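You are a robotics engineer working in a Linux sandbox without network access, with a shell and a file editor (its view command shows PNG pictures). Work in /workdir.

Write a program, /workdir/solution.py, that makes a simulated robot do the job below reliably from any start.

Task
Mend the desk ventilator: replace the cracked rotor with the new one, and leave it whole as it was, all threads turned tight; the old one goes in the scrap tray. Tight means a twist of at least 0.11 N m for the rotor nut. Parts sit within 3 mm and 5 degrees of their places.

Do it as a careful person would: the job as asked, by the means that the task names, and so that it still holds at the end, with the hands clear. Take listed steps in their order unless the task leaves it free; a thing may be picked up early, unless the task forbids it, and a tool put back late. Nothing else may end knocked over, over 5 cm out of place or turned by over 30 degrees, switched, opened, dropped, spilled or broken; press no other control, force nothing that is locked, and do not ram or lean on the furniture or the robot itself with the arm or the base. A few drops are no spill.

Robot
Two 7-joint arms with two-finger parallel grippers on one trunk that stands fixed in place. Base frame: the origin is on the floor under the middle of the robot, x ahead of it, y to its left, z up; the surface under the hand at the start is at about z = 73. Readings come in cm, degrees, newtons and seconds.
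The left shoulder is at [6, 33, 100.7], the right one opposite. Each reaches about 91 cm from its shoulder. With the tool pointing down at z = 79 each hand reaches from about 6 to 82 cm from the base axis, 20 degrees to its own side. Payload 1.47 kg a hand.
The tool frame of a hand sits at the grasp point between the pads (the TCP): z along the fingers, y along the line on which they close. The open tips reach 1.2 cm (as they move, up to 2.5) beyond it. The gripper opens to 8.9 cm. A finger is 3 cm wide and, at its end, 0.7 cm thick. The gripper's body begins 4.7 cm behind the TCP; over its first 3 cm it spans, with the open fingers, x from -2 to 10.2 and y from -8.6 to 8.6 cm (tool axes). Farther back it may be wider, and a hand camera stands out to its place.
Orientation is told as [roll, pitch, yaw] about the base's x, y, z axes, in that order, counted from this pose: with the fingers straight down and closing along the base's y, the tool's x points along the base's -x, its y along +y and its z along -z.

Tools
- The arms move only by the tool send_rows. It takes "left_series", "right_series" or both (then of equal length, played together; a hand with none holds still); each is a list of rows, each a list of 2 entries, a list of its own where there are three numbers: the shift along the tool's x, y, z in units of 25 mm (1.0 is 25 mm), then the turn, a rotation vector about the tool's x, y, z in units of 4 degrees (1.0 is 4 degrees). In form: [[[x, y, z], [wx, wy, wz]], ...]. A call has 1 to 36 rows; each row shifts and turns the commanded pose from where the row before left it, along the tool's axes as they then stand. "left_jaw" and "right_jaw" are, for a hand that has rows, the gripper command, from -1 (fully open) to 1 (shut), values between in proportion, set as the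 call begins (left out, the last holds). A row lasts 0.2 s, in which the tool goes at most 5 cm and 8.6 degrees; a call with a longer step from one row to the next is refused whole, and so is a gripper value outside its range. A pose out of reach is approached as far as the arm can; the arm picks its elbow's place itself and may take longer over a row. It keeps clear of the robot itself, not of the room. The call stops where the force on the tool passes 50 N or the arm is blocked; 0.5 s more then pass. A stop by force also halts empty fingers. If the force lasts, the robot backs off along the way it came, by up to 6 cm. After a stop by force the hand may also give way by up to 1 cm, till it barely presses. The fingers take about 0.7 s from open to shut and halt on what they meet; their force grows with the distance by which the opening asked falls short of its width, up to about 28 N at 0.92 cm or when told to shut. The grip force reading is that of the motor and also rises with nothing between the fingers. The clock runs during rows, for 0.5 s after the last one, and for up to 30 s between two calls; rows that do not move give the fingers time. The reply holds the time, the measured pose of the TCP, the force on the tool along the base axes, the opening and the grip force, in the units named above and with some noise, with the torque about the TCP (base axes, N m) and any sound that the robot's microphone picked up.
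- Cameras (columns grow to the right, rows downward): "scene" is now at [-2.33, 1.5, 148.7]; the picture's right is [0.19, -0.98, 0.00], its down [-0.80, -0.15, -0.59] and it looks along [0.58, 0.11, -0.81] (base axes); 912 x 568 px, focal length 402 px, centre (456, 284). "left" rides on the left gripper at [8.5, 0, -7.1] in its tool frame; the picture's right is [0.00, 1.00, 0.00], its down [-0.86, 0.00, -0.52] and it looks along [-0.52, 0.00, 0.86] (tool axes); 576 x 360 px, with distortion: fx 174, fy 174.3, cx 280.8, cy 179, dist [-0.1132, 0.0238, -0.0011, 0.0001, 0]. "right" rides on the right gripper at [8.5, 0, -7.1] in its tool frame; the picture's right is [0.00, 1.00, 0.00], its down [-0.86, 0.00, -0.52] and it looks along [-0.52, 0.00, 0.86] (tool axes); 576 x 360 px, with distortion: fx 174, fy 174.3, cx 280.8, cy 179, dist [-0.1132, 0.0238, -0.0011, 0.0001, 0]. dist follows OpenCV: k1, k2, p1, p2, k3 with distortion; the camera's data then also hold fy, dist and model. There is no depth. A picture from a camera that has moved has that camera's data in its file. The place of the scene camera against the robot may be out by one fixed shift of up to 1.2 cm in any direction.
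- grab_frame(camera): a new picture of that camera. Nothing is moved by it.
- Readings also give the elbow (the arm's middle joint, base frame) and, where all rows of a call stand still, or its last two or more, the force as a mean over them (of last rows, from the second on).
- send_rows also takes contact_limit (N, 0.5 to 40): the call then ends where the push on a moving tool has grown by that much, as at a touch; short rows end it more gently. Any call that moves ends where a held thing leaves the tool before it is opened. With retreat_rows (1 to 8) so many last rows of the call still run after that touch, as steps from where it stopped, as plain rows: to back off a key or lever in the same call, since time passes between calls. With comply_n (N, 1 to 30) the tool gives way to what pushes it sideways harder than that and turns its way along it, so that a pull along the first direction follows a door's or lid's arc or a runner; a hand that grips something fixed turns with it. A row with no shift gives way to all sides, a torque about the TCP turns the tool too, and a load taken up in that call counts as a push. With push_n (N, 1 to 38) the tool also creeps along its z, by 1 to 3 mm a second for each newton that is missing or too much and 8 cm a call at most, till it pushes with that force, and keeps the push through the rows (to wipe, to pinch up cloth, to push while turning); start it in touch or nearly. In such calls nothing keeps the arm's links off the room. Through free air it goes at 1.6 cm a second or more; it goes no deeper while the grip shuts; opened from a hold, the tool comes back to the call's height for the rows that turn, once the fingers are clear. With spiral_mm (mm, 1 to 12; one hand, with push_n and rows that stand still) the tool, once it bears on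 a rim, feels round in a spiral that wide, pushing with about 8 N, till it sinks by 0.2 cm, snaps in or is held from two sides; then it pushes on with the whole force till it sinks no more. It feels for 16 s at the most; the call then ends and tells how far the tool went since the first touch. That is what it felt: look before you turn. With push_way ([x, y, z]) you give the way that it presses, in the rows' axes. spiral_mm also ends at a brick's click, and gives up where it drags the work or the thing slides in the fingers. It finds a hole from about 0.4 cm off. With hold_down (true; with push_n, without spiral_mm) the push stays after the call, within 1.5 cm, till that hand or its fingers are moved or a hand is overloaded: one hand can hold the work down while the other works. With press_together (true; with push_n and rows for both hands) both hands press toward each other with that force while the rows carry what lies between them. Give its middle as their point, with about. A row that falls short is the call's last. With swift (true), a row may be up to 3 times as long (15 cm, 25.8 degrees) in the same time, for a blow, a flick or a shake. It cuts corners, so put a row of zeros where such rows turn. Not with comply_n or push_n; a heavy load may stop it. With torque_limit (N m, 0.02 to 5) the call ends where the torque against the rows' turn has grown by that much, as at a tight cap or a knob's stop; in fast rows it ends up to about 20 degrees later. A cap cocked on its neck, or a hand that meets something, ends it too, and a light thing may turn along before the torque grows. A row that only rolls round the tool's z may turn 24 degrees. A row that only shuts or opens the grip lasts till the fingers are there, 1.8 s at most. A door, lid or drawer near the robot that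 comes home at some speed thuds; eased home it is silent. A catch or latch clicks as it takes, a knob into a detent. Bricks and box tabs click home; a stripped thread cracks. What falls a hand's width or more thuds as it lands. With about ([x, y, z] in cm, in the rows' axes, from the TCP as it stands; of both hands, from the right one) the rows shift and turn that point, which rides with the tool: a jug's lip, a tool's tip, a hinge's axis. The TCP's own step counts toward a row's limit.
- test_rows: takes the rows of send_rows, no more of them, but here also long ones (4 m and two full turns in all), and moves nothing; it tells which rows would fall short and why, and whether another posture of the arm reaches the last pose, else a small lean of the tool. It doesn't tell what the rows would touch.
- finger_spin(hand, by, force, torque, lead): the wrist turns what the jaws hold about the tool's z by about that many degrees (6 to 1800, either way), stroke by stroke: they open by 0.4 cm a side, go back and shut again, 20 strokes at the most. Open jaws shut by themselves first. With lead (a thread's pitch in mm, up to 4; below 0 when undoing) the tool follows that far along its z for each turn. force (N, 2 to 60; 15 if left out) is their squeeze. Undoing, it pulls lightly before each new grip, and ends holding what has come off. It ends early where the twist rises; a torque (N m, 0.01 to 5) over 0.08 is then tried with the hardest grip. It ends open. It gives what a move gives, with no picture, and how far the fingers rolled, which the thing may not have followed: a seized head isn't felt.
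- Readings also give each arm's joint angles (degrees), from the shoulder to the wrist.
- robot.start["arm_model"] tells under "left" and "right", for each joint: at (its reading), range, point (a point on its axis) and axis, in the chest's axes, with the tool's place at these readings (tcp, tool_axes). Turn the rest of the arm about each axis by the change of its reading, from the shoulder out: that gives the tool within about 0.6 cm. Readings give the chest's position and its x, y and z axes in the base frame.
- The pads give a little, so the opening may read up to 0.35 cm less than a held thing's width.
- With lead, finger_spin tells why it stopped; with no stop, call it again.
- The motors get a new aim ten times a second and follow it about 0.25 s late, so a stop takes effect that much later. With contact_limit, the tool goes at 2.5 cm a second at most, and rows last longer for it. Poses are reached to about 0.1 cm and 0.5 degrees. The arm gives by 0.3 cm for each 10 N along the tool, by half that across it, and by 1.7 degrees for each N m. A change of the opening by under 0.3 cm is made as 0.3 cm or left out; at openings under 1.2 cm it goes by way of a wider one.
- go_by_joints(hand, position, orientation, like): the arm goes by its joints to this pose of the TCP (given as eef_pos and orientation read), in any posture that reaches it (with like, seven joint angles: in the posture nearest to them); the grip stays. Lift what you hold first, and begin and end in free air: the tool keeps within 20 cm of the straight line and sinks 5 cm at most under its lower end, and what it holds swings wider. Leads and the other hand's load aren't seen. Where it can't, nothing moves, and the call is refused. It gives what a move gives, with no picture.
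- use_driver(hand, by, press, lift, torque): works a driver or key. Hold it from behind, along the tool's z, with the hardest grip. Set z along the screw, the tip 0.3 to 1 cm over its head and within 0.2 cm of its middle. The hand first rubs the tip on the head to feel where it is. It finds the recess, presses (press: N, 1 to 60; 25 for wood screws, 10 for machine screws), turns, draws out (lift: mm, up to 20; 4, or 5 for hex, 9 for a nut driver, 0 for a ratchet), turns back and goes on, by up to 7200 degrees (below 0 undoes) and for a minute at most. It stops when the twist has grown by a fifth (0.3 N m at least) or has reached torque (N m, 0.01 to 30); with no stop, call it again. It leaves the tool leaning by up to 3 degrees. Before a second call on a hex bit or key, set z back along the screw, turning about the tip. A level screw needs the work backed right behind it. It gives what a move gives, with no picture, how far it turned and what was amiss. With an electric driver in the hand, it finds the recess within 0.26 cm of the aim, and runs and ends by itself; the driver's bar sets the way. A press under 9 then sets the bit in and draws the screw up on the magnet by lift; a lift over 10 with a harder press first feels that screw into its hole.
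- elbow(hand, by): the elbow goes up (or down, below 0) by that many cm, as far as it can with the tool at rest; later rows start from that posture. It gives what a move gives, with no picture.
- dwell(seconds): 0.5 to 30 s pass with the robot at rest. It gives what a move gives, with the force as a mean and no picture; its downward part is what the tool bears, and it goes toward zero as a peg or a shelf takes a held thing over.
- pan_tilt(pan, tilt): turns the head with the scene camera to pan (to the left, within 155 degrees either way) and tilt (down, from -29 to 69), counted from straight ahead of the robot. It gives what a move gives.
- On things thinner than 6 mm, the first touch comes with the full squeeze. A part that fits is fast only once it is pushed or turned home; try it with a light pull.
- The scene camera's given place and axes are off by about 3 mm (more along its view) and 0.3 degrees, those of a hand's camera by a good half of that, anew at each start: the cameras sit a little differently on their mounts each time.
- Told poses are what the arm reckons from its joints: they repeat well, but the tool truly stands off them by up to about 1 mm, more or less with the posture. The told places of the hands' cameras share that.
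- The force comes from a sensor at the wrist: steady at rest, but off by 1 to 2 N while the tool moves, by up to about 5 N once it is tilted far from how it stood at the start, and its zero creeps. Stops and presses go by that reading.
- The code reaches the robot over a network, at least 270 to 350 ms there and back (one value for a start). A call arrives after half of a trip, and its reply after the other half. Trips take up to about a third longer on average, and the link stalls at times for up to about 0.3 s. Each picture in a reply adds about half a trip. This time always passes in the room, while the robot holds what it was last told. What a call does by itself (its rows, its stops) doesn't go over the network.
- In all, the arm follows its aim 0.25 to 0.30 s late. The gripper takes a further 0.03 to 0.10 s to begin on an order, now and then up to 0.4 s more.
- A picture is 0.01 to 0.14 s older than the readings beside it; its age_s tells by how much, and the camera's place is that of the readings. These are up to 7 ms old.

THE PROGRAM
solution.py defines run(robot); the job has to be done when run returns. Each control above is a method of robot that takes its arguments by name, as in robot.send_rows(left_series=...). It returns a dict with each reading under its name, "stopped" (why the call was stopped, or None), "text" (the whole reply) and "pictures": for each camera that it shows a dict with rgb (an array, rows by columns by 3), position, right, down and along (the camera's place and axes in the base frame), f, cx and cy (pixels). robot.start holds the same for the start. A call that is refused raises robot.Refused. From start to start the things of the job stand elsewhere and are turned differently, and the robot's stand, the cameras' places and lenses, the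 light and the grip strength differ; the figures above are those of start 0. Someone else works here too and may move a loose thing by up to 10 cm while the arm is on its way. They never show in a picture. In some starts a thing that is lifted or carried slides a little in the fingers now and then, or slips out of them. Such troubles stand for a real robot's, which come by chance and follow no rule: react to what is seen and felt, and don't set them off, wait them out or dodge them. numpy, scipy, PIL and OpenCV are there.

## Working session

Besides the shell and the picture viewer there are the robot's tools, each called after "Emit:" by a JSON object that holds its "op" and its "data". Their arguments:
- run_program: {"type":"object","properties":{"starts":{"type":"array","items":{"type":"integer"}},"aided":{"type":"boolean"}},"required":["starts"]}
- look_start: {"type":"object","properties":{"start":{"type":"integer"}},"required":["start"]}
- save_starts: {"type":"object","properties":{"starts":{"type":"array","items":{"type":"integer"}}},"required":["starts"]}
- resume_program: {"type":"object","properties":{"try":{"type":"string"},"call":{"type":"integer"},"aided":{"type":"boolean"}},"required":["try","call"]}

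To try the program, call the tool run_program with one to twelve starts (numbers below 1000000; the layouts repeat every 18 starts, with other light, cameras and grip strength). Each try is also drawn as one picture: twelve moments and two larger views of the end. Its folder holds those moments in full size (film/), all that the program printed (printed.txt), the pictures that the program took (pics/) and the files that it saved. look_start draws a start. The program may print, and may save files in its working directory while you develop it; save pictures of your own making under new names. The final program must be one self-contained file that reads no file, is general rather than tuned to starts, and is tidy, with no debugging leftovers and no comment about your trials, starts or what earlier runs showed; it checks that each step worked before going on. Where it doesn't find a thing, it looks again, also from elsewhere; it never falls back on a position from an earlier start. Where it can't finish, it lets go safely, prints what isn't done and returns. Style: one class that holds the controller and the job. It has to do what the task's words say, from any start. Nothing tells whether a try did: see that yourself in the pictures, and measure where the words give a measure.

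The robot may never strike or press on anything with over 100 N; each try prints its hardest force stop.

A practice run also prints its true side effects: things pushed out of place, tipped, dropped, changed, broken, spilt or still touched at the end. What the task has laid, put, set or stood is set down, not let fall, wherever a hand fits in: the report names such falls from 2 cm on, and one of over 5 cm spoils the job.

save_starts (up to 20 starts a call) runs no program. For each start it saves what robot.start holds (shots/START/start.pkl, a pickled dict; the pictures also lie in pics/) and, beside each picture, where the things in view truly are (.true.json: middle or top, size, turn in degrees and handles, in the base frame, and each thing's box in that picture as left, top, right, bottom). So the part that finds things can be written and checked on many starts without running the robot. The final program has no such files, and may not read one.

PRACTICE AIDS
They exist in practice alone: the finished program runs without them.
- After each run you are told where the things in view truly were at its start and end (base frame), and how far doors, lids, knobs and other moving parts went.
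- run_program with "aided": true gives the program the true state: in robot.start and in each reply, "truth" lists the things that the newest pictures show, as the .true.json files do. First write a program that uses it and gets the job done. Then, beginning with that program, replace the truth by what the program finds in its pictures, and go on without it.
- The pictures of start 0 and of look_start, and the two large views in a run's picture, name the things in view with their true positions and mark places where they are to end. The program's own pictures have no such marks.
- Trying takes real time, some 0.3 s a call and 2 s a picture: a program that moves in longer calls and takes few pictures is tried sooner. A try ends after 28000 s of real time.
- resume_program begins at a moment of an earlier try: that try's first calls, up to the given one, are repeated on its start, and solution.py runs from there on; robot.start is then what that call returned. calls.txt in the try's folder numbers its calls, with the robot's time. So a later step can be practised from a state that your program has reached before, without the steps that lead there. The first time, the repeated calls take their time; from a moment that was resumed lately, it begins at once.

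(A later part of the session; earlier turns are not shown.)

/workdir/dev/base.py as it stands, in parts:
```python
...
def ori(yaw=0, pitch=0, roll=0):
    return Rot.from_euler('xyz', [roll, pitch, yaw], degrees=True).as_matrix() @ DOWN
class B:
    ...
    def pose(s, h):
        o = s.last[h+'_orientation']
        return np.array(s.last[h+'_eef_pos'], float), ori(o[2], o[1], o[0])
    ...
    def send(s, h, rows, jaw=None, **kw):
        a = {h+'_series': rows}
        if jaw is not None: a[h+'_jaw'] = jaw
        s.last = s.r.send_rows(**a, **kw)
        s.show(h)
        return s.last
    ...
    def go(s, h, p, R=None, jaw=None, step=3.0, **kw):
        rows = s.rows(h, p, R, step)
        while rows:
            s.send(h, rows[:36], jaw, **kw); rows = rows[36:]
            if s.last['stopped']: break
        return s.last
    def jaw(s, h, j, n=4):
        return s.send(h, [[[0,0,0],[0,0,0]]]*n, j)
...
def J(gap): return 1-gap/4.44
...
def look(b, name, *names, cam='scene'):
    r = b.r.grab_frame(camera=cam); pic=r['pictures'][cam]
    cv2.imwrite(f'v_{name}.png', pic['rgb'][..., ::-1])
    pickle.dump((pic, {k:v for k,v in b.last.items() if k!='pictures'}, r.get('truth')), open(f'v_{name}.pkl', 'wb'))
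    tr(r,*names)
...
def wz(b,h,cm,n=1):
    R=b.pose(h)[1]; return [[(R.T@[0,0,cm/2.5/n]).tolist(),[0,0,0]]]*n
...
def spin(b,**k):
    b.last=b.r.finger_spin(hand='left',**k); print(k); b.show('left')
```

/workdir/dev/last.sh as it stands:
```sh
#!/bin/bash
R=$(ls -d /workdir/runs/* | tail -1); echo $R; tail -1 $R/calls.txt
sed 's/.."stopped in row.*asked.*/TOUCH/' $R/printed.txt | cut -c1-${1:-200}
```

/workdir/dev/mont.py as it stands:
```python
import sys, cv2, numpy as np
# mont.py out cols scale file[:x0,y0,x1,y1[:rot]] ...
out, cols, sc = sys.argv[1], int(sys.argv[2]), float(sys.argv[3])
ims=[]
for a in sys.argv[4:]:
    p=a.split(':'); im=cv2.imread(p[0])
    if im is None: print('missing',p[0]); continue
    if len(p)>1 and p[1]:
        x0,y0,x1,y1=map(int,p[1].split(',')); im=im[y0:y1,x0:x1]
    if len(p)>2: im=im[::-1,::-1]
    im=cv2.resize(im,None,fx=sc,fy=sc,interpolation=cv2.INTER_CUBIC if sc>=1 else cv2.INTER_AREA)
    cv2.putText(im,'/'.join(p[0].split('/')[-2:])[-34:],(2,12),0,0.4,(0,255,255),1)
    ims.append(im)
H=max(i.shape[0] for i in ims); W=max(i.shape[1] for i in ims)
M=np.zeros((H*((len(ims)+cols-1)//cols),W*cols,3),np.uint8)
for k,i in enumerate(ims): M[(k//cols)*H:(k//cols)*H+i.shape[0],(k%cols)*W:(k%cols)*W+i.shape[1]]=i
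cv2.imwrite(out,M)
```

```bash
cd /workdir; R=$(ls -d runs/* | tail -1); dev/last.sh | sed 's/ T=[^ ]*//; s/ gf=[^ ]*//' | head -24; python3 dev/mont.py /tmp/a.png 4 2.2 $R/v_a0.png:180,70,380,270 $R/v_a.png:180,70,380,270 $R/v_b.png:180,70,380,270 $R/v_c.png:180,70,380,270 $R/v_d.png:180,70,380,270 $R/v_e.png:180,70,380,270 $R/v_f.png:180,70,380,270
```

```text
/workdir/runs/012_start0
105 398.0 s grab_frame
t=343.1 l p=[58.81,-1.92,94.94] o=[-0.1,0.0,-134.9] F=[0.2,-0.4,-0.1] gap=2.88 J=[36,34,-3,73,2,73,78]
     * rotor nut [58.8, -1.9, 92.9] -150.0 1 [91.9, 93.9]
t=345.4 l p=[48.97,-1.0,94.91] o=[-0.1,0.0,-134.9] F=[0.5,-0.4,-0.2] gap=2.88 J=[40,16,-2,100,0,64,83]
t=347.9 l p=[26.0,2.12,95.0] o=[0.1,0.0,-135.3] F=[0.3,-0.5,0.2] gap=2.88 J=[48,-19,9,139,3,60,99]
t=350.2 l p=[26.06,1.97,76.77] o=[0.1,-0.2,-134.8] F=[0.1,0.0,0.0] gap=2.88 J=[46,6,11,150,-2,24,104]
t=352.7 l p=[26.1,2.03,75.84] o=[0.2,-0.1,-135.0] F=[0.3,0.0,0.8] gap=2.88 J=[46,7,11,150,-3,22,104]
   TOUCH
t=354.2 l p=[26.1,2.02,75.83] o=[-0.2,0.2,-135.0] F=[0.1,-0.2,0.0] gap=4.53 J=[46,8,10,150,-4,23,105]
t=355.5 l p=[25.84,1.96,80.03] o=[0.2,-0.1,-135.0] F=[0.0,-0.3,0.0] gap=4.53 J=[46,-1,12,150,0,31,102]
     * rotor nut [26.0, 2.1, 74.0] -150.0 0 [73.0, 75.0]
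t=358.0 l p=[26.11,2.04,95.02] o=[0.2,-0.1,-135.0] F=[0.2,0.0,-0.1] gap=4.53 J=[45,-19,11,139,4,60,98]
t=361.2 l p=[58.73,-2.09,94.85] o=[-0.5,0.2,-135.0] F=[0.2,-0.2,0.3] gap=4.53 J=[32,34,2,72,-2,74,80]
t=362.7 l p=[58.8,-1.98,90.51] o=[0.3,0.0,-135.0] F=[0.2,-0.3,0.1] gap=4.53 J=[32,35,2,78,-1,66,79]
     * rotor nut [26.0, 2.1, 74.0] -150.0 0 [73.0, 75.0]
     * cracked rotor [58.8, -2.6, 83.6] -91.0 0 [82.2, 85.0]
t=369.2 l p=[58.83,-2.04,86.07] o=[0.4,0.0,-135.0] F=[0.0,0.1,0.9] gap=4.53 J=[34,38,0,82,0,60,78]
   TOUCH
t=370.3 l p=[58.82,-1.95,86.41] o=[-0.3,-0.1,-135.0] F=[0.0,-0.2,0.1] gap=4.53 J=[34,38,0,81,0,62,78]
t=371.7 l p=[58.84,-1.99,86.46] o=[-0.4,-0.1,-135.0] F=[-0.2,0.2,1.1] gap=3.29 J=[34,38,0,80,0,62,78]
     * rotor nut [26.0, 2.1, 74.0] -150.0 0 [73.0, 75.0]
     * cracked rotor [58.8, -2.6, 83.6] -90.0 0 [82.2, 85.0]
t=374.5 l p=[58.87,-1.97,86.95] o=[-0.4,-0.1,-135.0] F=[0.1,-0.2,-0.2] gap=3.29 J=[34,38,0,80,0,63,78]
```

View /tmp/a.png

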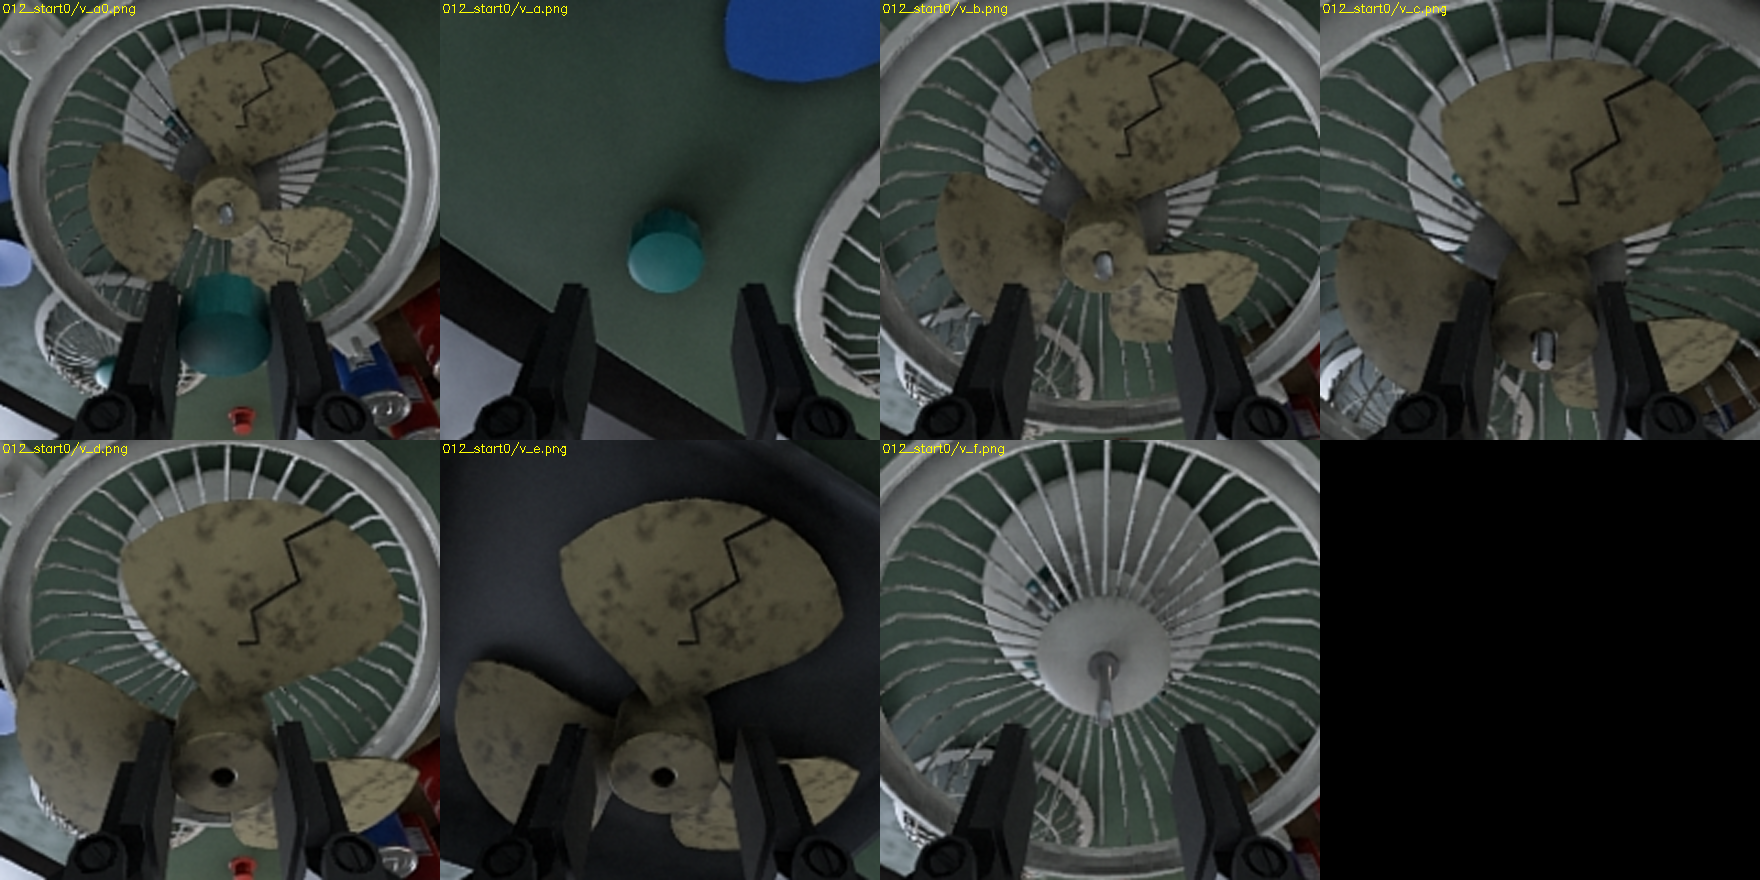

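```bash
cd /workdir; cat >> dev/base.py <<'EOF'
def fine(b,h,p,R):
    b.go(h,p,R)
    for i in range(3):
        q=b.pose(h)[0]
        if np.linalg.norm((q-p)[:2])<0.04: break
        b.go(h,p,R)
EOF
cat > dev/e10.py <<'EOF'
def run(robot):
    b = B(robot); R=ori(225); c=np.array([58.83,-2.0,0]); Zv=np.array([0,0,1.])
    sh=b.show; b.show=lambda h:None
    b.go('left',c+95*Zv,R)
    hub=np.array([37.63,9.72,0])
    b.go('left',hub+95*Zv,R,jaw=J(5))
    b.go('left',hub+81*Zv,R)
    fine(b,'left',hub+77.3*Zv,R)
    b.jaw('left',1,1); sh('left')
    look(b,'a','new',cam='left')
    b.go('left',hub+95*Zv,R)
    b.go('left',c+95*Zv,R)
    look(b,'b','new',cam='left')
    for off in ([0,0],[.1,0],[.2,0],[.3,0],[0,.1],[0,.2],[0,-.2],[0,0]):
        p=c+[off[0],off[1],0]
        fine(b,'left',p+91*Zv,R); print(off); sh('left')
        b.go('left',p+86*Zv,R,contact_limit=3,step=0.2); sh('left')
        look(b,'c','new','vent',cam='left')
        b.send('left',wz(b,'left',91-b.pose('left')[0][2],8))
EOF
cat dev/base.py dev/e10.py > solution.py
```

```text
(no output)
```

Emit:
{"op": "resume_program", "data": {"try": "runs/012_start0", "call": 105, "aided": true}}

```text
start 0: the program ran to its end; ended at 497 s after 66 calls; force stops 0; side effects: cf rotor is still touched; picture: runs/013_start0/film.png
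truly, at the start (base frame, cm): new rotor middle [38.2, 9.9, 74.4], turned 17.0 degrees; front guard middle [59.0, -2.0, 87.9], turned -90.0 degrees; rotor nut middle [59.0, -2.0, 86.0], turned -90.0 degrees; guard clip middle [59.0, 8.8, 87.2], turned -90.0 degrees; guard clip middle [59.0, -12.8, 87.2], turned -90.0 degrees; cracked rotor middle [59.0, -2.6, 83.6], turned -90.0 degrees; scrap top [71.0, 25.2, 73.4], turned -70.0 degrees; herring can middle [53.7, -26.3, 77.8], turned -56.0 degrees; desk ventilator middle [59.0, -2.0, 80.1], turned -90.0 degrees
truly, at the end (base frame, cm): new rotor middle [59.3, -1.9, 88.1], turned 17.0 degrees; front guard middle [35.9, -10.1, 75.4], turned -90.0 degrees; rotor nut middle [26.0, 1.9, 74.0], turned -150.0 degrees; guard clip middle [29.9, 22.0, 74.0], turned -90.0 degrees; guard clip middle [36.1, -27.9, 74.0], turned -90.0 degrees; cracked rotor middle [71.0, 24.6, 74.8], turned -91.0 degrees; scrap top [71.0, 25.2, 73.4], turned -70.0 degrees; desk ventilator middle [58.8, -2.0, 80.1], turned -91.0 degrees; herring can middle [53.7, -26.3, 77.8], turned -56.0 degrees; tomato paste can middle [62.0, -26.3, 77.8], turned -100.0 degrees; tomato paste can middle [53.7, -34.6, 77.8], turned -73.0 degrees; herring can middle [70.3, -26.3, 77.8], turned -140.0 degrees; tomato paste can middle [62.0, -34.6, 77.8], turned -88.0 degrees; card tray middle [62.0, -30.5, 74.7], turned -90.0 degrees; leaflet middle [86.3, -16.3, 86.3], turned -92.0 degrees; scrap tray middle [71.0, 25.2, 74.4], turned -70.0 degrees
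0,67,78]
    ["stopped in row 6 (left hand): the force on the tool changed by as much as was asked; the commanded pose now lies on the row's line, as far along as the tool got"]
     * new rotor [59.7, -1.9, 87.4] 17.0 0 [86.0, 88.9]
     * desk ventilator [58.8, -2.0, 80.1] -91.0 0 [73.0, 87.3]
[0, 0.1]
t=462.0 l p=[58.75,-1.87,91.05] o=[-0.1,0.0,-134.9] F=[-0.1,-0.2,-0.1] T=[0.03,-0.02,-0.01] gap=3.4 gf=27.7 J=[33,35,0,78,0,68,79]
t=464.4 l p=[58.85,-1.9,90.04] o=[0.1,0.1,-134.9] F=[0.8,-0.5,-0.2] T=[0.01,-0.05,-0.01] gap=3.4 gf=28.0 J=[33,35,0,79,0,66,79]
    ["stopped in row 7 (left hand): the force on the tool changed by as much as was asked; the commanded pose now lies on the row's line, as far along as the tool got"]
     * new rotor [59.4, -1.8, 87.2] 17.0 0 [85.7, 88.6]
     * desk ventilator [58.8, -2.0, 80.1] -91.0 0 [73.0, 87.3]
[0, 0.2]
t=471.9 l p=[58.79,-1.84,90.93] o=[0.1,0.1,-134.9] F=[0.1,0.0,0.0] T=[-0.01,0.0,0.0] gap=3.4 gf=28.0 J=[33,35,0,78,0,67,78]
t=474.6 l p=[58.87,-1.87,89.61] o=[0.4,0.0,-134.9] F=[0.5,-0.9,-0.3] T=[-0.02,0.0,0.0] gap=3.4 gf=28.0 J=[33,35,0,80,0,65,78]
    ["stopped in row 9 (left hand): the force on the tool changed by as much as was asked; the commanded pose now lies on the row's line, as far along as the tool got"]
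     * new rotor [59.4, -1.7, 86.7] 17.0 0 [85.3, 88.2]
     * desk ventilator [58.8, -2.0, 80.1] -91.0 0 [73.0, 87.3]
[0, -0.2]
t=481.0 l p=[58.81,-2.23,91.04] o=[0.4,0.0,-134.9] F=[0.1,-0.1,-0.1] T=[0.0,0.01,-0.01] gap=3.4 gf=28.0 J=[34,35,0,78,0,67,79]
t=483.2 l p=[58.82,-2.18,90.37] o=[0.4,0.0,-134.9] F=[0.2,-0.1,0.6] T=[0.0,0.0,-0.01] gap=3.4 gf=27.2 J=[34,35,0,78,0,66,79]
    ["stopped in row 6 (left hand): the force on the tool changed by as much as was asked; the commanded pose now lies on the row's line, as far along as the tool got"]
     * new rotor [59.3, -2.1, 87.5] 17.0 0 [86.0, 88.9]
     * desk ventilator [58.8, -2.0, 80.1] -91.0 0 [73.0, 87.3]
[0, 0]
t=491.1 l p=[58.78,-2.01,91.04] o=[0.3,-0.1,-134.9] F=[0.0,-0.1,-0.1] T=[0.01,0.0,-0.01] gap=3.4 gf=28.1 J=[33,35,0,78,0,67,78]
t=493.6 l p=[58.83,-1.93,89.86] o=[0.4,0.1,-134.9] F=[1.1,0.1,-0.2] T=[0.0,-0.03,-0.01] gap=3.4 gf=27.9 J=[34,35,0,79,0,65,79]
    ["stopped in row 8 (left hand): the force on the tool changed by as much as was asked; the commanded pose now lies on the row's line, as far along as the tool got"]
     * new rotor [59.3, -1.8, 87.0] 17.0 0 [85.5, 88.4]
     * desk ventilator [58.8, -2.0, 80.1] -91.0 0 [73.0, 87.3]
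```

```bash
cd /workdir; dev/last.sh | sed 's/ T=[^ ]*//; s/ gf=.*//' | head -36
```

```text
/workdir/runs/013_start0
171 496.7 s send_rows
t=410.0 l p=[37.7,9.81,77.33] o=[0.1,0.0,-135.3] F=[0.2,0.0,0.3] gap=3.4
     * new rotor [38.2, 10.0, 74.4] 17.0 0 [73.0, 75.8]
     * new rotor [59.4, -1.8, 92.0] 17.0 0 [90.6, 93.5]
[0, 0]
t=421.0 l p=[58.91,-2.07,90.97] o=[-0.3,0.3,-135.4] F=[0.2,-0.2,0.0] gap=3.4
t=424.1 l p=[58.93,-2.03,89.37] o=[-0.4,0.3,-135.4] F=[0.2,-0.2,0.6] gap=3.4
   TOUCH
     * new rotor [59.4, -1.9, 86.4] 17.0 1 [85.0, 87.9]
     * desk ventilator [58.8, -2.0, 80.1] -91.0 0 [73.0, 87.3]
[0.1, 0]
t=430.6 l p=[58.91,-2.01,91.02] o=[0.0,0.0,-134.9] F=[0.0,-0.1,-0.1] gap=3.4
t=433.8 l p=[58.93,-2.0,89.39] o=[0.0,0.0,-134.9] F=[0.3,-0.1,0.7] gap=3.4
   TOUCH
     * new rotor [59.4, -1.9, 86.4] 17.0 0 [85.0, 87.9]
     * desk ventilator [58.8, -2.0, 80.1] -91.0 0 [73.0, 87.3]
[0.2, 0]
t=441.7 l p=[58.97,-2.05,90.87] o=[-0.4,0.3,-135.4] F=[0.1,-0.3,-0.2] gap=3.4
t=444.8 l p=[58.99,-1.99,89.36] o=[0.0,0.0,-135.4] F=[0.2,-0.2,0.8] gap=3.4
   TOUCH
     * new rotor [59.5, -1.9, 86.4] 17.0 0 [85.0, 87.9]
     * desk ventilator [58.8, -2.0, 80.1] -91.0 0 [73.0, 87.3]
[0.3, 0]
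t=452.4 l p=[59.17,-1.97,90.98] o=[-0.1,0.0,-134.9] F=[-0.1,-0.4,-0.2] gap=3.4
t=454.4 l p=[59.19,-2.07,90.36] o=[-0.1,0.0,-134.9] F=[0.2,0.0,0.9] gap=3.4
   TOUCH
     * new rotor [59.7, -1.9, 87.4] 17.0 0 [86.0, 88.9]
     * desk ventilator [58.8, -2.0, 80.1] -91.0 0 [73.0, 87.3]
[0, 0.1]
t=462.0 l p=[58.75,-1.87,91.05] o=[-0.1,0.0,-134.9] F=[-0.1,-0.2,-0.1] gap=3.4
t=464.4 l p=[58.85,-1.9,90.04] o=[0.1,0.1,-134.9] F=[0.8,-0.5,-0.2] gap=3.4
   TOUCH
     * new rotor [59.4, -1.8, 87.2] 17.0 0 [85.7, 88.6]
     * desk ventilator [58.8, -2.0, 80.1] -91.0 0 [73.0, 87.3]
[0, 0.2]
```

```bash
cd /workdir; python3 - <<'EOF'
import cv2, numpy as np
L=[('runs/012_start0/v_f.png',(281,182)),('runs/012_start0/v_c.png',(282,225)),('runs/012_start0/v_d.png',(282,222)),('runs/013_start0/v_a.png',(282,218)),('runs/013_start0/v_b.png',(282,218)),('runs/004_start0/v_rotor3.png',(278,112)),('runs/004_start0/v_rotor1.png',(278,145)),('runs/004_start0/v_rotor2.png',(278,203))]
T=[]
for f,(u,v) in L:
    im=cv2.imread(f)[v-25:v+25,u-22:u+22].astype(np.float32)
    im=np.clip((im/ np.percentile(im,99))**0.7*255,0,255).astype(np.uint8)
    T.append(cv2.resize(im,None,fx=9,fy=9,interpolation=cv2.INTER_CUBIC))
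cv2.imwrite('/tmp/a.png',np.vstack([np.hstack(T[:4]),np.hstack(T[4:])]))
EOF
```

```text
(no output)
```

View /tmp/a.png

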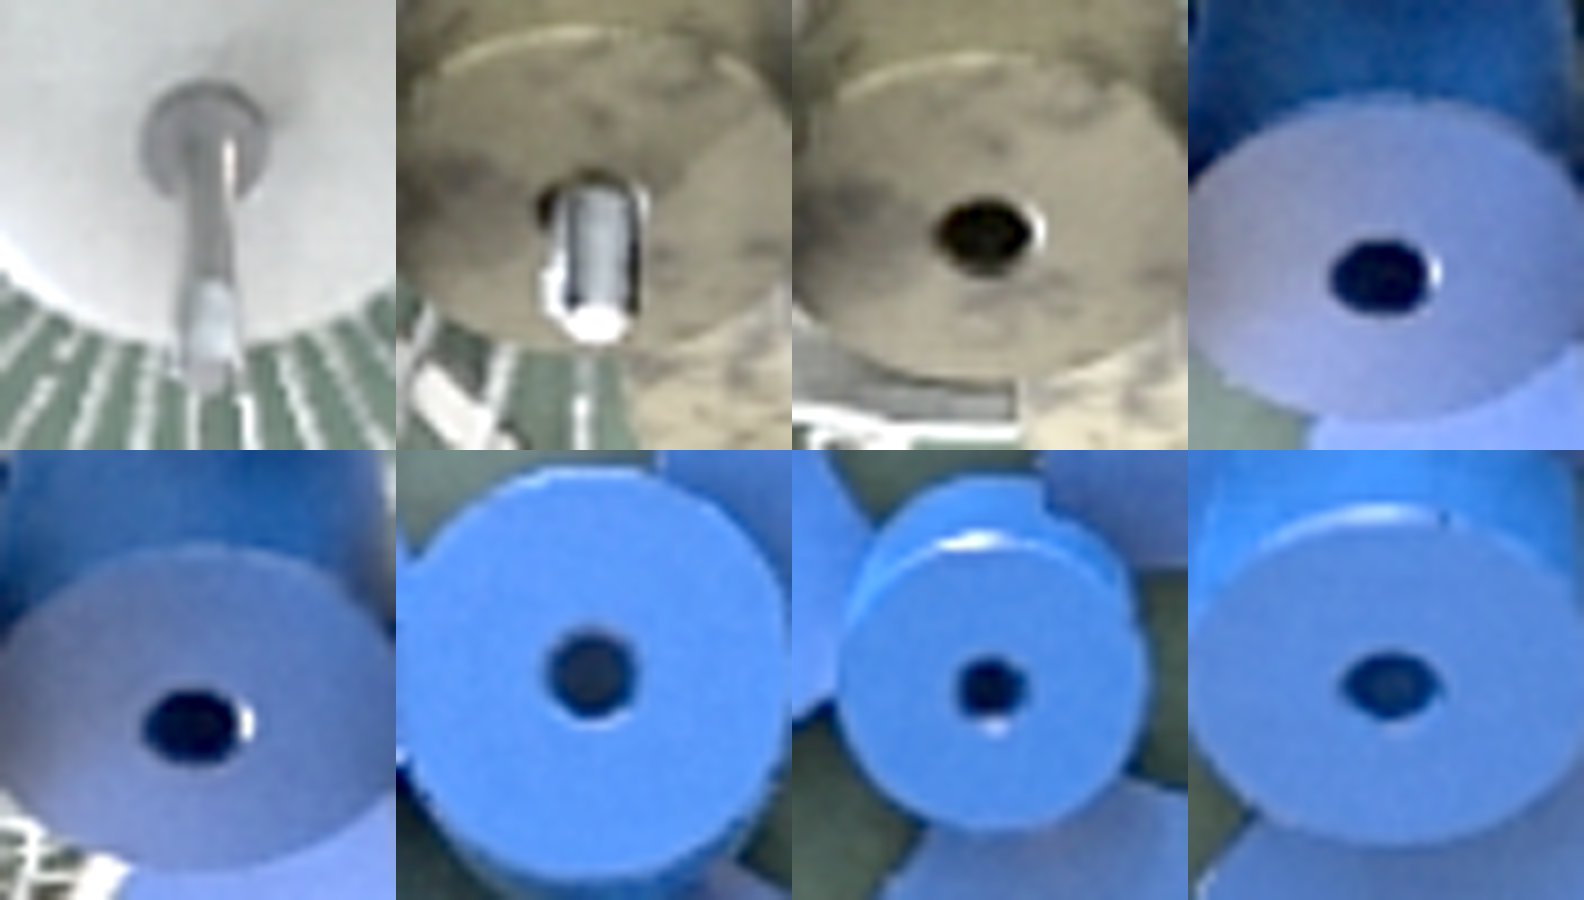

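```bash
cd /workdir; cat > dev/e11.py <<'EOF'
def run(robot):
    b = B(robot); R=ori(225); c=np.array([58.83,-2.0,0]); Zv=np.array([0,0,1.])
    sh=b.show; b.show=lambda h:None
    def info(): 
        sh('left'); look(b,'c','new','vent',cam='left')
    def up(): b.send('left',wz(b,'left',91-b.pose('left')[0][2],8))
    for off in ([-.1,-.05],[-.05,-.1]):
        p=c+[off[0],off[1],0]
        fine(b,'left',p+91*Zv,R); print(off)
        b.go('left',p+86*Zv,R,contact_limit=3,step=0.2); info(); up()
    p=c+[.1,0,0]
    fine(b,'left',p+91*Zv,R)
    b.go('left',p+86*Zv,R,contact_limit=3,step=0.2); info()
    print('push+comply'); b.send('left',[Z]*20,push_n=6,comply_n=1); info(); up()
    fine(b,'left',p+91*Zv,R)
    b.go('left',p+86*Zv,R,contact_limit=3,step=0.2); info()
    print('spiral'); b.send('left',[Z]*5,push_n=8,spiral_mm=3); info(); up()
EOF
cat dev/base.py dev/e11.py > solution.py
```

```text
(no output)
```

Emit:
{"op": "resume_program", "data": {"try": "runs/013_start0", "call": 171, "aided": true}}

```text
start 0: the program ran to its end; ended at 547 s after 21 calls; force stops 0; side effects: cf rotor is still touched; picture: runs/014_start0/film.png
truly, at the start (base frame, cm): new rotor middle [38.2, 9.9, 74.4], turned 17.0 degrees; front guard middle [59.0, -2.0, 87.9], turned -90.0 degrees; rotor nut middle [59.0, -2.0, 86.0], turned -90.0 degrees; guard clip middle [59.0, 8.8, 87.2], turned -90.0 degrees; guard clip middle [59.0, -12.8, 87.2], turned -90.0 degrees; cracked rotor middle [59.0, -2.6, 83.6], turned -90.0 degrees; scrap top [71.0, 25.2, 73.4], turned -70.0 degrees; herring can middle [53.7, -26.3, 77.8], turned -56.0 degrees; desk ventilator middle [59.0, -2.0, 80.1], turned -90.0 degrees
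truly, at the end (base frame, cm): new rotor middle [59.3, -1.7, 88.1], turned 21.0 degrees; front guard middle [35.9, -10.1, 75.4], turned -90.0 degrees; rotor nut middle [26.0, 1.9, 74.0], turned -150.0 degrees; guard clip middle [29.9, 22.0, 74.0], turned -90.0 degrees; guard clip middle [36.1, -27.9, 74.0], turned -90.0 degrees; cracked rotor middle [71.0, 24.6, 74.8], turned -91.0 degrees; scrap top [71.0, 25.2, 73.4], turned -70.0 degrees; desk ventilator middle [58.8, -2.0, 80.1], turned -91.0 degrees; herring can middle [53.7, -26.3, 77.8], turned -56.0 degrees; tomato paste can middle [62.0, -26.3, 77.8], turned -100.0 degrees; tomato paste can middle [53.7, -34.6, 77.8], turned -73.0 degrees; herring can middle [70.3, -26.3, 77.8], turned -140.0 degrees; tomato paste can middle [62.0, -34.6, 77.8], turned -88.0 degrees; card tray middle [62.0, -30.5, 74.7], turned -90.0 degrees; leaflet middle [86.3, -16.3, 86.3], turned -92.0 degrees; scrap tray middle [71.0, 25.2, 74.4], turned -70.0 degrees
[-0.1, -0.05]
t=503.3 l p=[58.79,-2.11,90.37] o=[0.2,-0.3,-134.9] F=[0.2,-0.1,0.8] T=[0.0,0.01,-0.01] gap=3.36 gf=27.6 J=[34,35,0,78,0,66,78]
    ["stopped in row 5 (left hand): the force on the tool changed by as much as was asked; the commanded pose now lies on the row's line, as far along as the tool got"]
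     * new rotor [59.3, -2.0, 87.4] 20.0 0 [86.0, 88.9]
     * desk ventilator [58.8, -2.0, 80.1] -91.0 0 [73.0, 87.3]
[-0.05, -0.1]
t=509.6 l p=[58.77,-2.12,90.38] o=[0.1,0.4,-134.9] F=[0.3,0.0,0.8] T=[-0.01,0.05,-0.02] gap=3.36 gf=28.1 J=[34,35,0,78,0,66,79]
    ["stopped in row 6 (left hand): the force on the tool changed by as much as was asked; the commanded pose now lies on the row's line, as far along as the tool got"]
     * new rotor [59.3, -1.9, 87.5] 20.0 1 [85.9, 89.0]
     * desk ventilator [58.8, -2.0, 80.1] -91.0 0 [73.0, 87.3]
t=520.0 l p=[58.95,-1.96,86.52] o=[0.2,-0.3,-135.4] F=[0.2,-0.1,0.8] T=[0.0,0.0,-0.01] gap=3.36 gf=28.0 J=[33,38,0,81,0,61,78]
    ["stopped in row 26 (left hand): the force on the tool changed by as much as was asked; the commanded pose now lies on the row's line, as far along as the tool got"]
     * new rotor [59.4, -1.8, 83.6] 20.0 0 [82.2, 85.0]
     * desk ventilator [58.8, -2.0, 80.1] -91.0 0 [73.0, 87.3]
push+comply
t=525.4 l p=[58.94,-1.95,86.52] o=[0.5,-0.2,-135.4] F=[0.4,-0.4,5.1] T=[0.03,0.05,-0.01] gap=3.36 gf=27.8 J=[33,37,0,82,0,61,78]
     * new rotor [59.4, -1.8, 83.6] 20.0 0 [82.2, 85.1]
     * desk ventilator [58.8, -2.0, 80.1] -91.0 0 [73.0, 87.3]
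t=536.0 l p=[58.95,-2.0,86.51] o=[-0.2,0.0,-134.9] F=[-0.1,0.1,1.1] T=[0.0,0.02,-0.01] gap=3.36 gf=27.1 J=[34,38,0,80,0,62,78]
    ["stopped in row 25 (left hand): the force on the tool changed by as much as was asked; the commanded pose now lies on the row's line, as far along as the tool got"]
     * new rotor [59.4, -1.8, 83.6] 21.0 1 [82.1, 85.1]
     * desk ventilator [58.8, -2.0, 80.1] -91.0 0 [73.0, 87.3]
spiral
t=543.7 l p=[58.82,-1.92,86.58] o=[1.3,0.6,-134.6] F=[1.7,-0.8,-0.2] T=[-0.03,-0.02,-0.01] gap=3.36 gf=27.6 J=[34,36,0,84,0,59,79]
    ['the left tool went since the first touch: [-0.14, 0.08, 0.06]', 'stopped in row 5 (left hand): it sank and bears again, or is held from two sides; the commanded pose is now the measured one']
     * new rotor [59.4, -1.8, 83.7] 21.0 1 [82.0, 85.3]
     * desk ventilator [58.8, -2.0, 80.1] -91.0 0 [73.0, 87.3]
```

```bash
cd /workdir; cat > dev/e12.py <<'EOF'
def run(robot):
    b = B(robot); Zv=np.array([0,0,1.])
    sh=b.show; b.show=lambda h:None
    c=np.array([58.95,-1.97,0])
    fine(b,'left',c+91*Zv,ori(225))
    b.go('left',c+86*Zv,ori(225),contact_limit=3,step=0.2); sh('left')
    b.jaw('left',J(4.5),1)
    for y in (315,225):
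        b.go('left',[58.88,-2,86.55],ori(y)); fine(b,'left',np.array([58.88,-2,86.55]),ori(y))
        b.jaw('left',1,1); sh('left'); b.send('left',[Z]*5,comply_n=1); sh('left')
        if y==315: b.jaw('left',J(4.5),1)
    c=b.pose('left')[0]*[1,1,0]
    for y in range(225,60,-10):
        b.send('left',wz(b,'left',89.8-b.pose('left')[0][2],8))
        fine(b,'left',c+89.8*Zv,ori(y))
        b.go('left',c+88.4*Zv,ori(y),contact_limit=3,step=0.2)
        r=robot.grab_frame(camera='left')
        print(y,b.last['left_eef_pos'],b.last['left_force'],[(t['centre'],t['yaw']) for t in r['truth'] if t['name']=='new rotor'])
EOF
cat dev/base.py dev/e12.py > solution.py
```

```text
(no output)
```

Emit:
{"op": "resume_program", "data": {"try": "runs/014_start0", "call": 192, "aided": true}}

```text
start 0: the program ran to its end; ended at 716 s after 109 calls; force stops 0; side effects: cf rotor is still touched; picture: runs/015_start0/film.png
truly, at the start (base frame, cm): new rotor middle [38.2, 9.9, 74.4], turned 17.0 degrees; front guard middle [59.0, -2.0, 87.9], turned -90.0 degrees; rotor nut middle [59.0, -2.0, 86.0], turned -90.0 degrees; guard clip middle [59.0, 8.8, 87.2], turned -90.0 degrees; guard clip middle [59.0, -12.8, 87.2], turned -90.0 degrees; cracked rotor middle [59.0, -2.6, 83.6], turned -90.0 degrees; scrap top [71.0, 25.2, 73.4], turned -70.0 degrees; herring can middle [53.7, -26.3, 77.8], turned -56.0 degrees; desk ventilator middle [59.0, -2.0, 80.1], turned -90.0 degrees
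truly, at the end (base frame, cm): new rotor middle [58.4, -2.5, 86.5], turned -134.0 degrees; front guard middle [35.9, -10.1, 75.4], turned -90.0 degrees; rotor nut middle [26.0, 1.9, 74.0], turned -150.0 degrees; guard clip middle [29.9, 22.0, 74.0], turned -90.0 degrees; guard clip middle [36.1, -27.9, 74.0], turned -90.0 degrees; cracked rotor middle [71.0, 24.6, 74.8], turned -91.0 degrees; scrap top [71.0, 25.2, 73.4], turned -70.0 degrees; desk ventilator middle [58.8, -2.0, 80.1], turned -91.0 degrees; herring can middle [53.7, -26.3, 77.8], turned -56.0 degrees; tomato paste can middle [62.0, -26.3, 77.8], turned -100.0 degrees; tomato paste can middle [53.7, -34.6, 77.8], turned -73.0 degrees; herring can middle [70.3, -26.3, 77.8], turned -140.0 degrees; tomato paste can middle [62.0, -34.6, 77.8], turned -88.0 degrees; leaflet middle [86.3, -16.3, 86.3], turned -92.0 degrees; card tray middle [62.0, -30.5, 74.7], turned -90.0 degrees; scrap tray middle [71.0, 25.2, 74.4], turned -70.0 degrees
t=552.1 l p=[58.98,-1.96,89.36] o=[-0.2,0.3,-135.1] F=[0.2,-0.2,0.9] T=[-0.01,0.01,-0.01] gap=3.36 gf=27.6 J=[34,36,0,78,0,66,78]
    ["stopped in row 10 (left hand): the force on the tool changed by as much as was asked; the commanded pose now lies on the row's line, as far along as the tool got"]
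t=559.5 l p=[58.87,-1.99,86.53] o=[0.2,0.1,-45.1] F=[-0.1,-0.2,0.3] T=[0.01,-0.01,-0.01] gap=3.36 gf=27.5 J=[45,39,-16,81,11,62,162]
t=561.4 l p=[58.87,-1.99,86.53] o=[0.2,0.1,-45.1] F=[0.0,-0.1,0.3] T=[0.0,-0.01,-0.01] gap=3.36 gf=27.8 J=[45,39,-16,81,11,62,162]
t=572.0 l p=[58.89,-1.97,86.55] o=[-0.1,-0.3,-135.2] F=[-0.2,0.3,0.5] T=[-0.04,-0.01,-0.01] gap=3.36 gf=28.5 J=[33,38,0,81,0,62,78]
t=573.9 l p=[58.89,-1.97,86.55] o=[-0.1,-0.3,-135.2] F=[-0.2,0.1,0.4] T=[-0.02,-0.01,-0.01] gap=3.36 gf=27.9 J=[33,38,0,81,0,62,78]
225 [58.94, -1.97, 88.29] [-0.1, -0.1, 0.2] [([59.4, -1.7, 85.4], 22.0)]
215 [58.88, -1.93, 89.43] [0.0, -0.4, 0.8] [([59.5, -1.8, 86.5], 11.0)]
205 [58.89, -2.01, 88.45] [-0.1, 0.1, 0.0] [([59.5, -2.0, 85.5], 2.0)]
195 [58.94, -2.0, 89.41] [0.0, 0.1, 0.0] [([59.5, -2.1, 86.4], -8.0)]
185 [58.93, -1.98, 88.39] [0.1, 0.1, 0.2] [([59.5, -2.2, 85.4], -19.0)]
175 [58.92, -1.96, 88.45] [0.0, -0.1, 0.1] [([59.4, -2.3, 85.5], -29.0)]
165 [58.87, -1.94, 89.3] [0.1, 0.3, 0.0] [([59.3, -2.3, 86.4], -38.0)]
155 [58.87, -1.95, 88.41] [0.2, 0.1, 0.3] [([59.2, -2.4, 85.5], -48.0)]
145 [58.85, -1.96, 88.31] [0.1, 0.1, 0.2] [([59.1, -2.5, 85.4], -58.0)]
135 [58.9, -1.98, 88.34] [-0.4, -0.6, 0.1] [([59.1, -2.6, 85.4], -68.0)]
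125 [58.9, -1.99, 88.29] [-0.1, 0.1, 0.1] [([59.0, -2.6, 85.3], -75.0)]
115 [58.9, -2.0, 88.38] [0.2, 0.1, 0.1] [([58.9, -2.6, 85.4], -85.0)]
105 [58.84, -1.98, 88.39] [0.2, 0.3, 0.2] [([58.7, -2.6, 85.4], -95.0)]
95 [58.95, -1.99, 89.41] [0.1, -0.1, 0.7] [([58.7, -2.6, 86.4], -104.0)]
85 [58.9, -1.95, 88.38] [0.2, -0.1, 0.1] [([58.6, -2.5, 85.4], -115.0)]
75 [58.88, -1.99, 88.32] [-0.1, 0.3, -0.1] [([58.5, -2.5, 85.4], -124.0)]
65 [58.93, -2.0, 89.41] [0.0, 0.4, 0.4] [([58.4, -2.5, 86.5], -134.0)]
```

```bash
cd /workdir; cat > dev/e13.py <<'EOF'
def run(robot):
    b = B(robot); Zv=np.array([0,0,1.]); R=ori(225)
    sh=b.show; b.show=lambda h:None
    c=np.array([58.9,-1.97,0])
    def up(): b.send('left',wz(b,'left',91-b.pose('left')[0][2],8))
    def info(tag):
        r=robot.grab_frame(camera='left'); L=b.last
        print(tag,L['t'],L['left_eef_pos'],L['left_orientation'],L['left_force'],[(t['centre'],t['yaw'],t['tilt']) for t in r['truth'] if t['name'] in('new rotor','desk ventilator')], (L['stopped'] or '')[28:70])
    up(); b.go('left',c+91*Zv,ori(145))
    for m in ('spiral','twist'):
      for off in ([.1,0],[0,-.1],[-.08,.08],[.3,0],[-.2,.25]):
        p=c+[off[0],off[1],0]
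        fine(b,'left',p+91*Zv,R)
        b.go('left',p+86*Zv,R,contact_limit=3,step=0.2); info(f'{m} {off}')
        for k in range(3):
            if b.pose('left')[0][2]<86.8: break
            if m=='spiral': b.send('left',[Z]*5,push_n=6,spiral_mm=4 if b.pose('left')[0][2]>90.2 else 1.5)
            else:
                rows=[[[0.024*np.cos(a),0.024*np.sin(a),0],[0,0,0.6*np.sign(np.sin(a/2+.1))]] for a in np.arange(32)*np.pi/4]
                b.send('left',rows,push_n=4,comply_n=2)
            info('     ')
        up()
EOF
cat dev/base.py dev/e13.py > solution.py
```

```text
(no output)
```

Emit:
{"op": "resume_program", "data": {"try": "runs/015_start0", "call": 301, "aided": true}}

```text
start 0: the program ran to its end; ended at 950 s after 91 calls; force stops 0; side effects: cf rotor is still touched; picture: runs/016_start0/film.png
truly, at the start (base frame, cm): new rotor middle [38.2, 9.9, 74.4], turned 17.0 degrees; front guard middle [59.0, -2.0, 87.9], turned -90.0 degrees; rotor nut middle [59.0, -2.0, 86.0], turned -90.0 degrees; guard clip middle [59.0, 8.8, 87.2], turned -90.0 degrees; guard clip middle [59.0, -12.8, 87.2], turned -90.0 degrees; cracked rotor middle [59.0, -2.6, 83.6], turned -90.0 degrees; scrap top [71.0, 25.2, 73.4], turned -70.0 degrees; herring can middle [53.7, -26.3, 77.8], turned -56.0 degrees; desk ventilator middle [59.0, -2.0, 80.1], turned -90.0 degrees
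truly, at the end (base frame, cm): new rotor middle [59.3, -1.6, 87.6], turned 29.0 degrees; front guard middle [35.9, -10.1, 75.4], turned -90.0 degrees; rotor nut middle [26.0, 1.9, 74.0], turned -150.0 degrees; guard clip middle [29.9, 22.0, 74.0], turned -90.0 degrees; guard clip middle [36.1, -27.9, 74.0], turned -90.0 degrees; cracked rotor middle [71.0, 24.6, 74.8], turned -91.0 degrees; scrap top [71.0, 25.2, 73.4], turned -70.0 degrees; desk ventilator middle [58.8, -2.0, 80.1], turned -91.0 degrees; herring can middle [53.7, -26.3, 77.8], turned -56.0 degrees; tomato paste can middle [62.0, -26.3, 77.8], turned -100.0 degrees; tomato paste can middle [53.7, -34.6, 77.8], turned -73.0 degrees; herring can middle [70.3, -26.3, 77.8], turned -140.0 degrees; tomato paste can middle [62.0, -34.6, 77.8], turned -88.0 degrees; card tray middle [62.0, -30.5, 74.7], turned -90.0 degrees; leaflet middle [86.3, -16.3, 86.3], turned -92.0 degrees; scrap tray middle [71.0, 25.2, 74.4], turned -70.0 degrees
 [0.2, 0.1, 0.5] [([59.4, -1.8, 83.6], 25.0, 0), ([58.8, -2.0, 80.1], -91.0, 0)] ): the force on the tool changed by as muc
twist [0, -0.1] 823.0 [58.9, -2.06, 89.38] [-0.1, -0.2, -135.0] [0.1, 0.1, 0.4] [([59.4, -1.8, 86.4], 25.0, 1), ([58.8, -2.0, 80.1], -91.0, 0)] ): the force on the tool changed by as muc
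      830.9 [58.89, -2.02, 86.85] [0.2, 0.2, -134.9] [1.4, 0.8, 2.6] [([59.3, -1.8, 83.6], 30.0, 0), ([58.8, -2.0, 80.1], -91.0, 0)] 
      838.8 [58.88, -2.01, 86.85] [0.3, 0.0, -135.0] [1.2, 0.6, 3.1] [([59.3, -1.8, 83.6], 30.0, 1), ([58.8, -2.0, 80.1], -91.0, 0)] 
      846.6 [58.86, -2.01, 86.85] [0.0, 0.1, -134.9] [1.3, 0.3, 3.7] [([59.3, -1.7, 83.6], 30.0, 0), ([58.8, -2.0, 80.1], -91.0, 0)] 
twist [-0.08, 0.08] 860.0 [58.88, -1.91, 86.83] [0.1, 0.2, -135.3] [0.1, -0.3, 0.7] [([59.4, -1.6, 83.6], 29.0, 0), ([58.8, -2.0, 80.1], -91.0, 0)] ): the force on the tool changed by as muc
      867.8 [58.88, -1.9, 86.84] [0.2, -0.1, -135.3] [0.5, -0.8, 3.3] [([59.4, -1.6, 83.6], 29.0, 0), ([58.8, -2.0, 80.1], -91.0, 0)] 
      875.7 [58.87, -1.94, 86.83] [-0.1, 0.2, -135.4] [0.4, 0.0, 3.5] [([59.3, -1.7, 83.6], 29.0, 0), ([58.8, -2.0, 80.1], -91.0, 0)] 
      883.6 [58.86, -1.91, 86.84] [0.0, -0.1, -135.3] [1.1, 0.0, 3.8] [([59.3, -1.6, 83.6], 29.0, 0), ([58.8, -2.0, 80.1], -91.0, 0)] 
twist [0.3, 0] 891.9 [59.2, -2.0, 90.69] [-0.2, -0.2, -134.8] [0.2, 0.1, 0.5] [([59.6, -1.7, 87.4], 30.0, 1), ([58.8, -2.0, 80.1], -91.0, 0)] : the force on the tool changed by as much
      899.8 [59.27, -2.06, 90.7] [-0.2, -0.1, -135.0] [1.3, 1.3, 4.2] [([59.7, -1.8, 87.4], 30.0, 1), ([58.8, -2.0, 80.1], -91.0, 0)] 
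      907.6 [59.28, -2.03, 90.7] [-0.4, -0.2, -134.8] [0.9, 0.7, 4.4] [([59.7, -1.7, 87.4], 30.0, 1), ([58.8, -2.0, 80.1], -91.0, 0)] 
      915.5 [59.21, -2.03, 90.67] [0.0, -0.5, -134.8] [0.8, 0.4, 2.9] [([59.6, -1.8, 87.4], 30.0, 1), ([58.8, -2.0, 80.1], -91.0, 0)] 
twist [-0.2, 0.25] 922.7 [58.73, -1.73, 90.69] [0.2, -0.2, -135.3] [0.3, 0.2, 0.4] [([59.2, -1.5, 87.4], 29.0, 0), ([58.8, -2.0, 80.1], -91.0, 0)] : the force on the tool changed by as much
      930.8 [58.78, -1.89, 90.42] [0.5, 0.1, -135.1] [4.1, -3.4, -0.5] [([59.3, -1.6, 87.2], 29.0, 0), ([58.8, -2.0, 80.2], -91.0, 0)] 
      938.6 [58.93, -1.99, 87.31] [-1.4, -0.5, -135.0] [3.6, -0.9, -0.4] [([59.3, -1.7, 84.1], 30.0, 2), ([58.8, -2.0, 80.1], -91.0, 0)] 
      946.6 [58.99, -2.05, 86.86] [-2.4, -0.9, -135.2] [2.6, -1.2, 2.7] [([59.3, -1.7, 83.6], 29.0, 2), ([58.8, -2.0, 80.1], -91.0, 0)]
```

```bash
cd /workdir; dev/last.sh | head -12
```

```text
/workdir/runs/016_start0
392 949.6 s send_rows
spiral [0.1, 0] 732.1 [58.94, -2.0, 89.4] [-0.1, 0.0, -135.0] [0.4, 0.2, 0.9] [([59.5, -1.8, 86.4], 24.0, 1), ([58.8, -2.0, 80.1], -91.0, 0)] ): the force on the tool changed by as muc
      744.6 [58.9, -2.04, 86.55] [0.2, 0.3, -135.4] [0.1, 0.2, 0.6] [([59.4, -1.8, 83.6], 24.0, 0), ([58.8, -2.0, 80.1], -91.0, 0)] : it sank and bears again, or is held from
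spiral [0, -0.1] 758.0 [58.88, -2.0, 86.57] [0.0, -0.1, -134.9] [0.2, 0.2, 0.9] [([59.4, -1.8, 83.6], 25.0, 0), ([58.8, -2.0, 80.1], -91.0, 0)] ): the force on the tool changed by as muc
spiral [-0.08, 0.08] 768.3 [58.87, -1.96, 86.55] [0.0, -0.1, -134.9] [0.4, 0.2, 0.9] [([59.4, -1.7, 83.6], 25.0, 0), ([58.8, -2.0, 80.1], -91.0, 0)] ): the force on the tool changed by as muc
spiral [0.3, 0] 774.5 [59.19, -1.97, 90.38] [0.0, -0.1, -134.9] [0.4, -0.1, 0.6] [([59.7, -1.7, 87.4], 25.0, 0), ([58.8, -2.0, 80.1], -91.0, 0)] : the force on the tool changed by as much
      780.0 [58.93, -1.87, 89.39] [0.3, -0.4, -135.0] [0.2, 0.0, 1.0] [([59.4, -1.7, 86.4], 25.0, 1), ([58.8, -2.0, 80.1], -91.0, 0)] : it sank and bears again, or is held from
      786.5 [58.93, -2.01, 86.57] [-0.1, -0.2, -135.0] [0.6, 0.0, 0.7] [([59.4, -1.8, 83.6], 25.0, 1), ([58.8, -2.0, 80.1], -91.0, 0)] : it sank and bears again, or is held from
spiral [-0.2, 0.25] 792.8 [58.76, -1.79, 90.4] [-0.1, -0.3, -135.0] [-0.1, 0.2, 0.6] [([59.3, -1.5, 87.4], 25.0, 1), ([58.8, -2.0, 80.1], -91.0, 0)] : the force on the tool changed by as much
      799.8 [58.92, -1.94, 86.51] [0.6, 0.0, -135.0] [0.0, -0.1, 0.6] [([59.4, -1.7, 83.6], 25.0, 1), ([58.8, -2.0, 80.1], -91.0, 0)] : it sank and bears again, or is held from
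twist [0.1, 0] 813.5 [58.94, -2.05, 86.53] [0.2, 0.2, -135.0] [0.2, 0.1, 0.5] [([59.4, -1.8, 83.6], 25.0, 0), ([58.8, -2.0, 80.1], -91.0, 0)] ): the force on the tool changed by as muc
```

```bash
cd /workdir; cat > dev/e14.py <<'EOF'
def run(robot):
    b = B(robot); Zv=np.array([0,0,1.]); R=ori(225)
    sh=b.show; b.show=lambda h:None
    c=np.array([58.9,-1.98,0])
    def info(tag,*n):
        print(tag); sh('left'); look(b,tag,*n,cam='left')
    fine(b,'left',c+91.3*Zv,R)
    b.go('left',c+86*Zv,R,contact_limit=3,step=0.2)
    for k in range(3):
        if b.pose('left')[0][2]<87.2: break
        b.send('left',[Z]*5,push_n=6,spiral_mm=2)
    b.jaw('left',J(4.5),1); info('seated','new')
    b.go('left',c+95*Zv,R)
    n=np.array([26.03,1.93,0])
    b.go('left',n+95*Zv,R); b.go('left',n+79*Zv,R); fine(b,'left',n+75.9*Zv,R)
    b.jaw('left',1,1); info('nutgrip','nut')
    b.go('left',n+95*Zv,R); b.go('left',c+95*Zv,R)
    fine(b,'left',c+90*Zv,R); info('over','nut')
    b.go('left',c+87*Zv,R,contact_limit=3,step=0.2); info('on','nut')
    b.show=sh
    for i in range(3):
        spin(b,by=1800,lead=1.0,force=20,torque=0.16); look(b,f's{i}','nut','new','vent',cam='left')
        if b.last['stopped']: break
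EOF
cat dev/base.py dev/e14.py > solution.py
```

```text
(no output)
```

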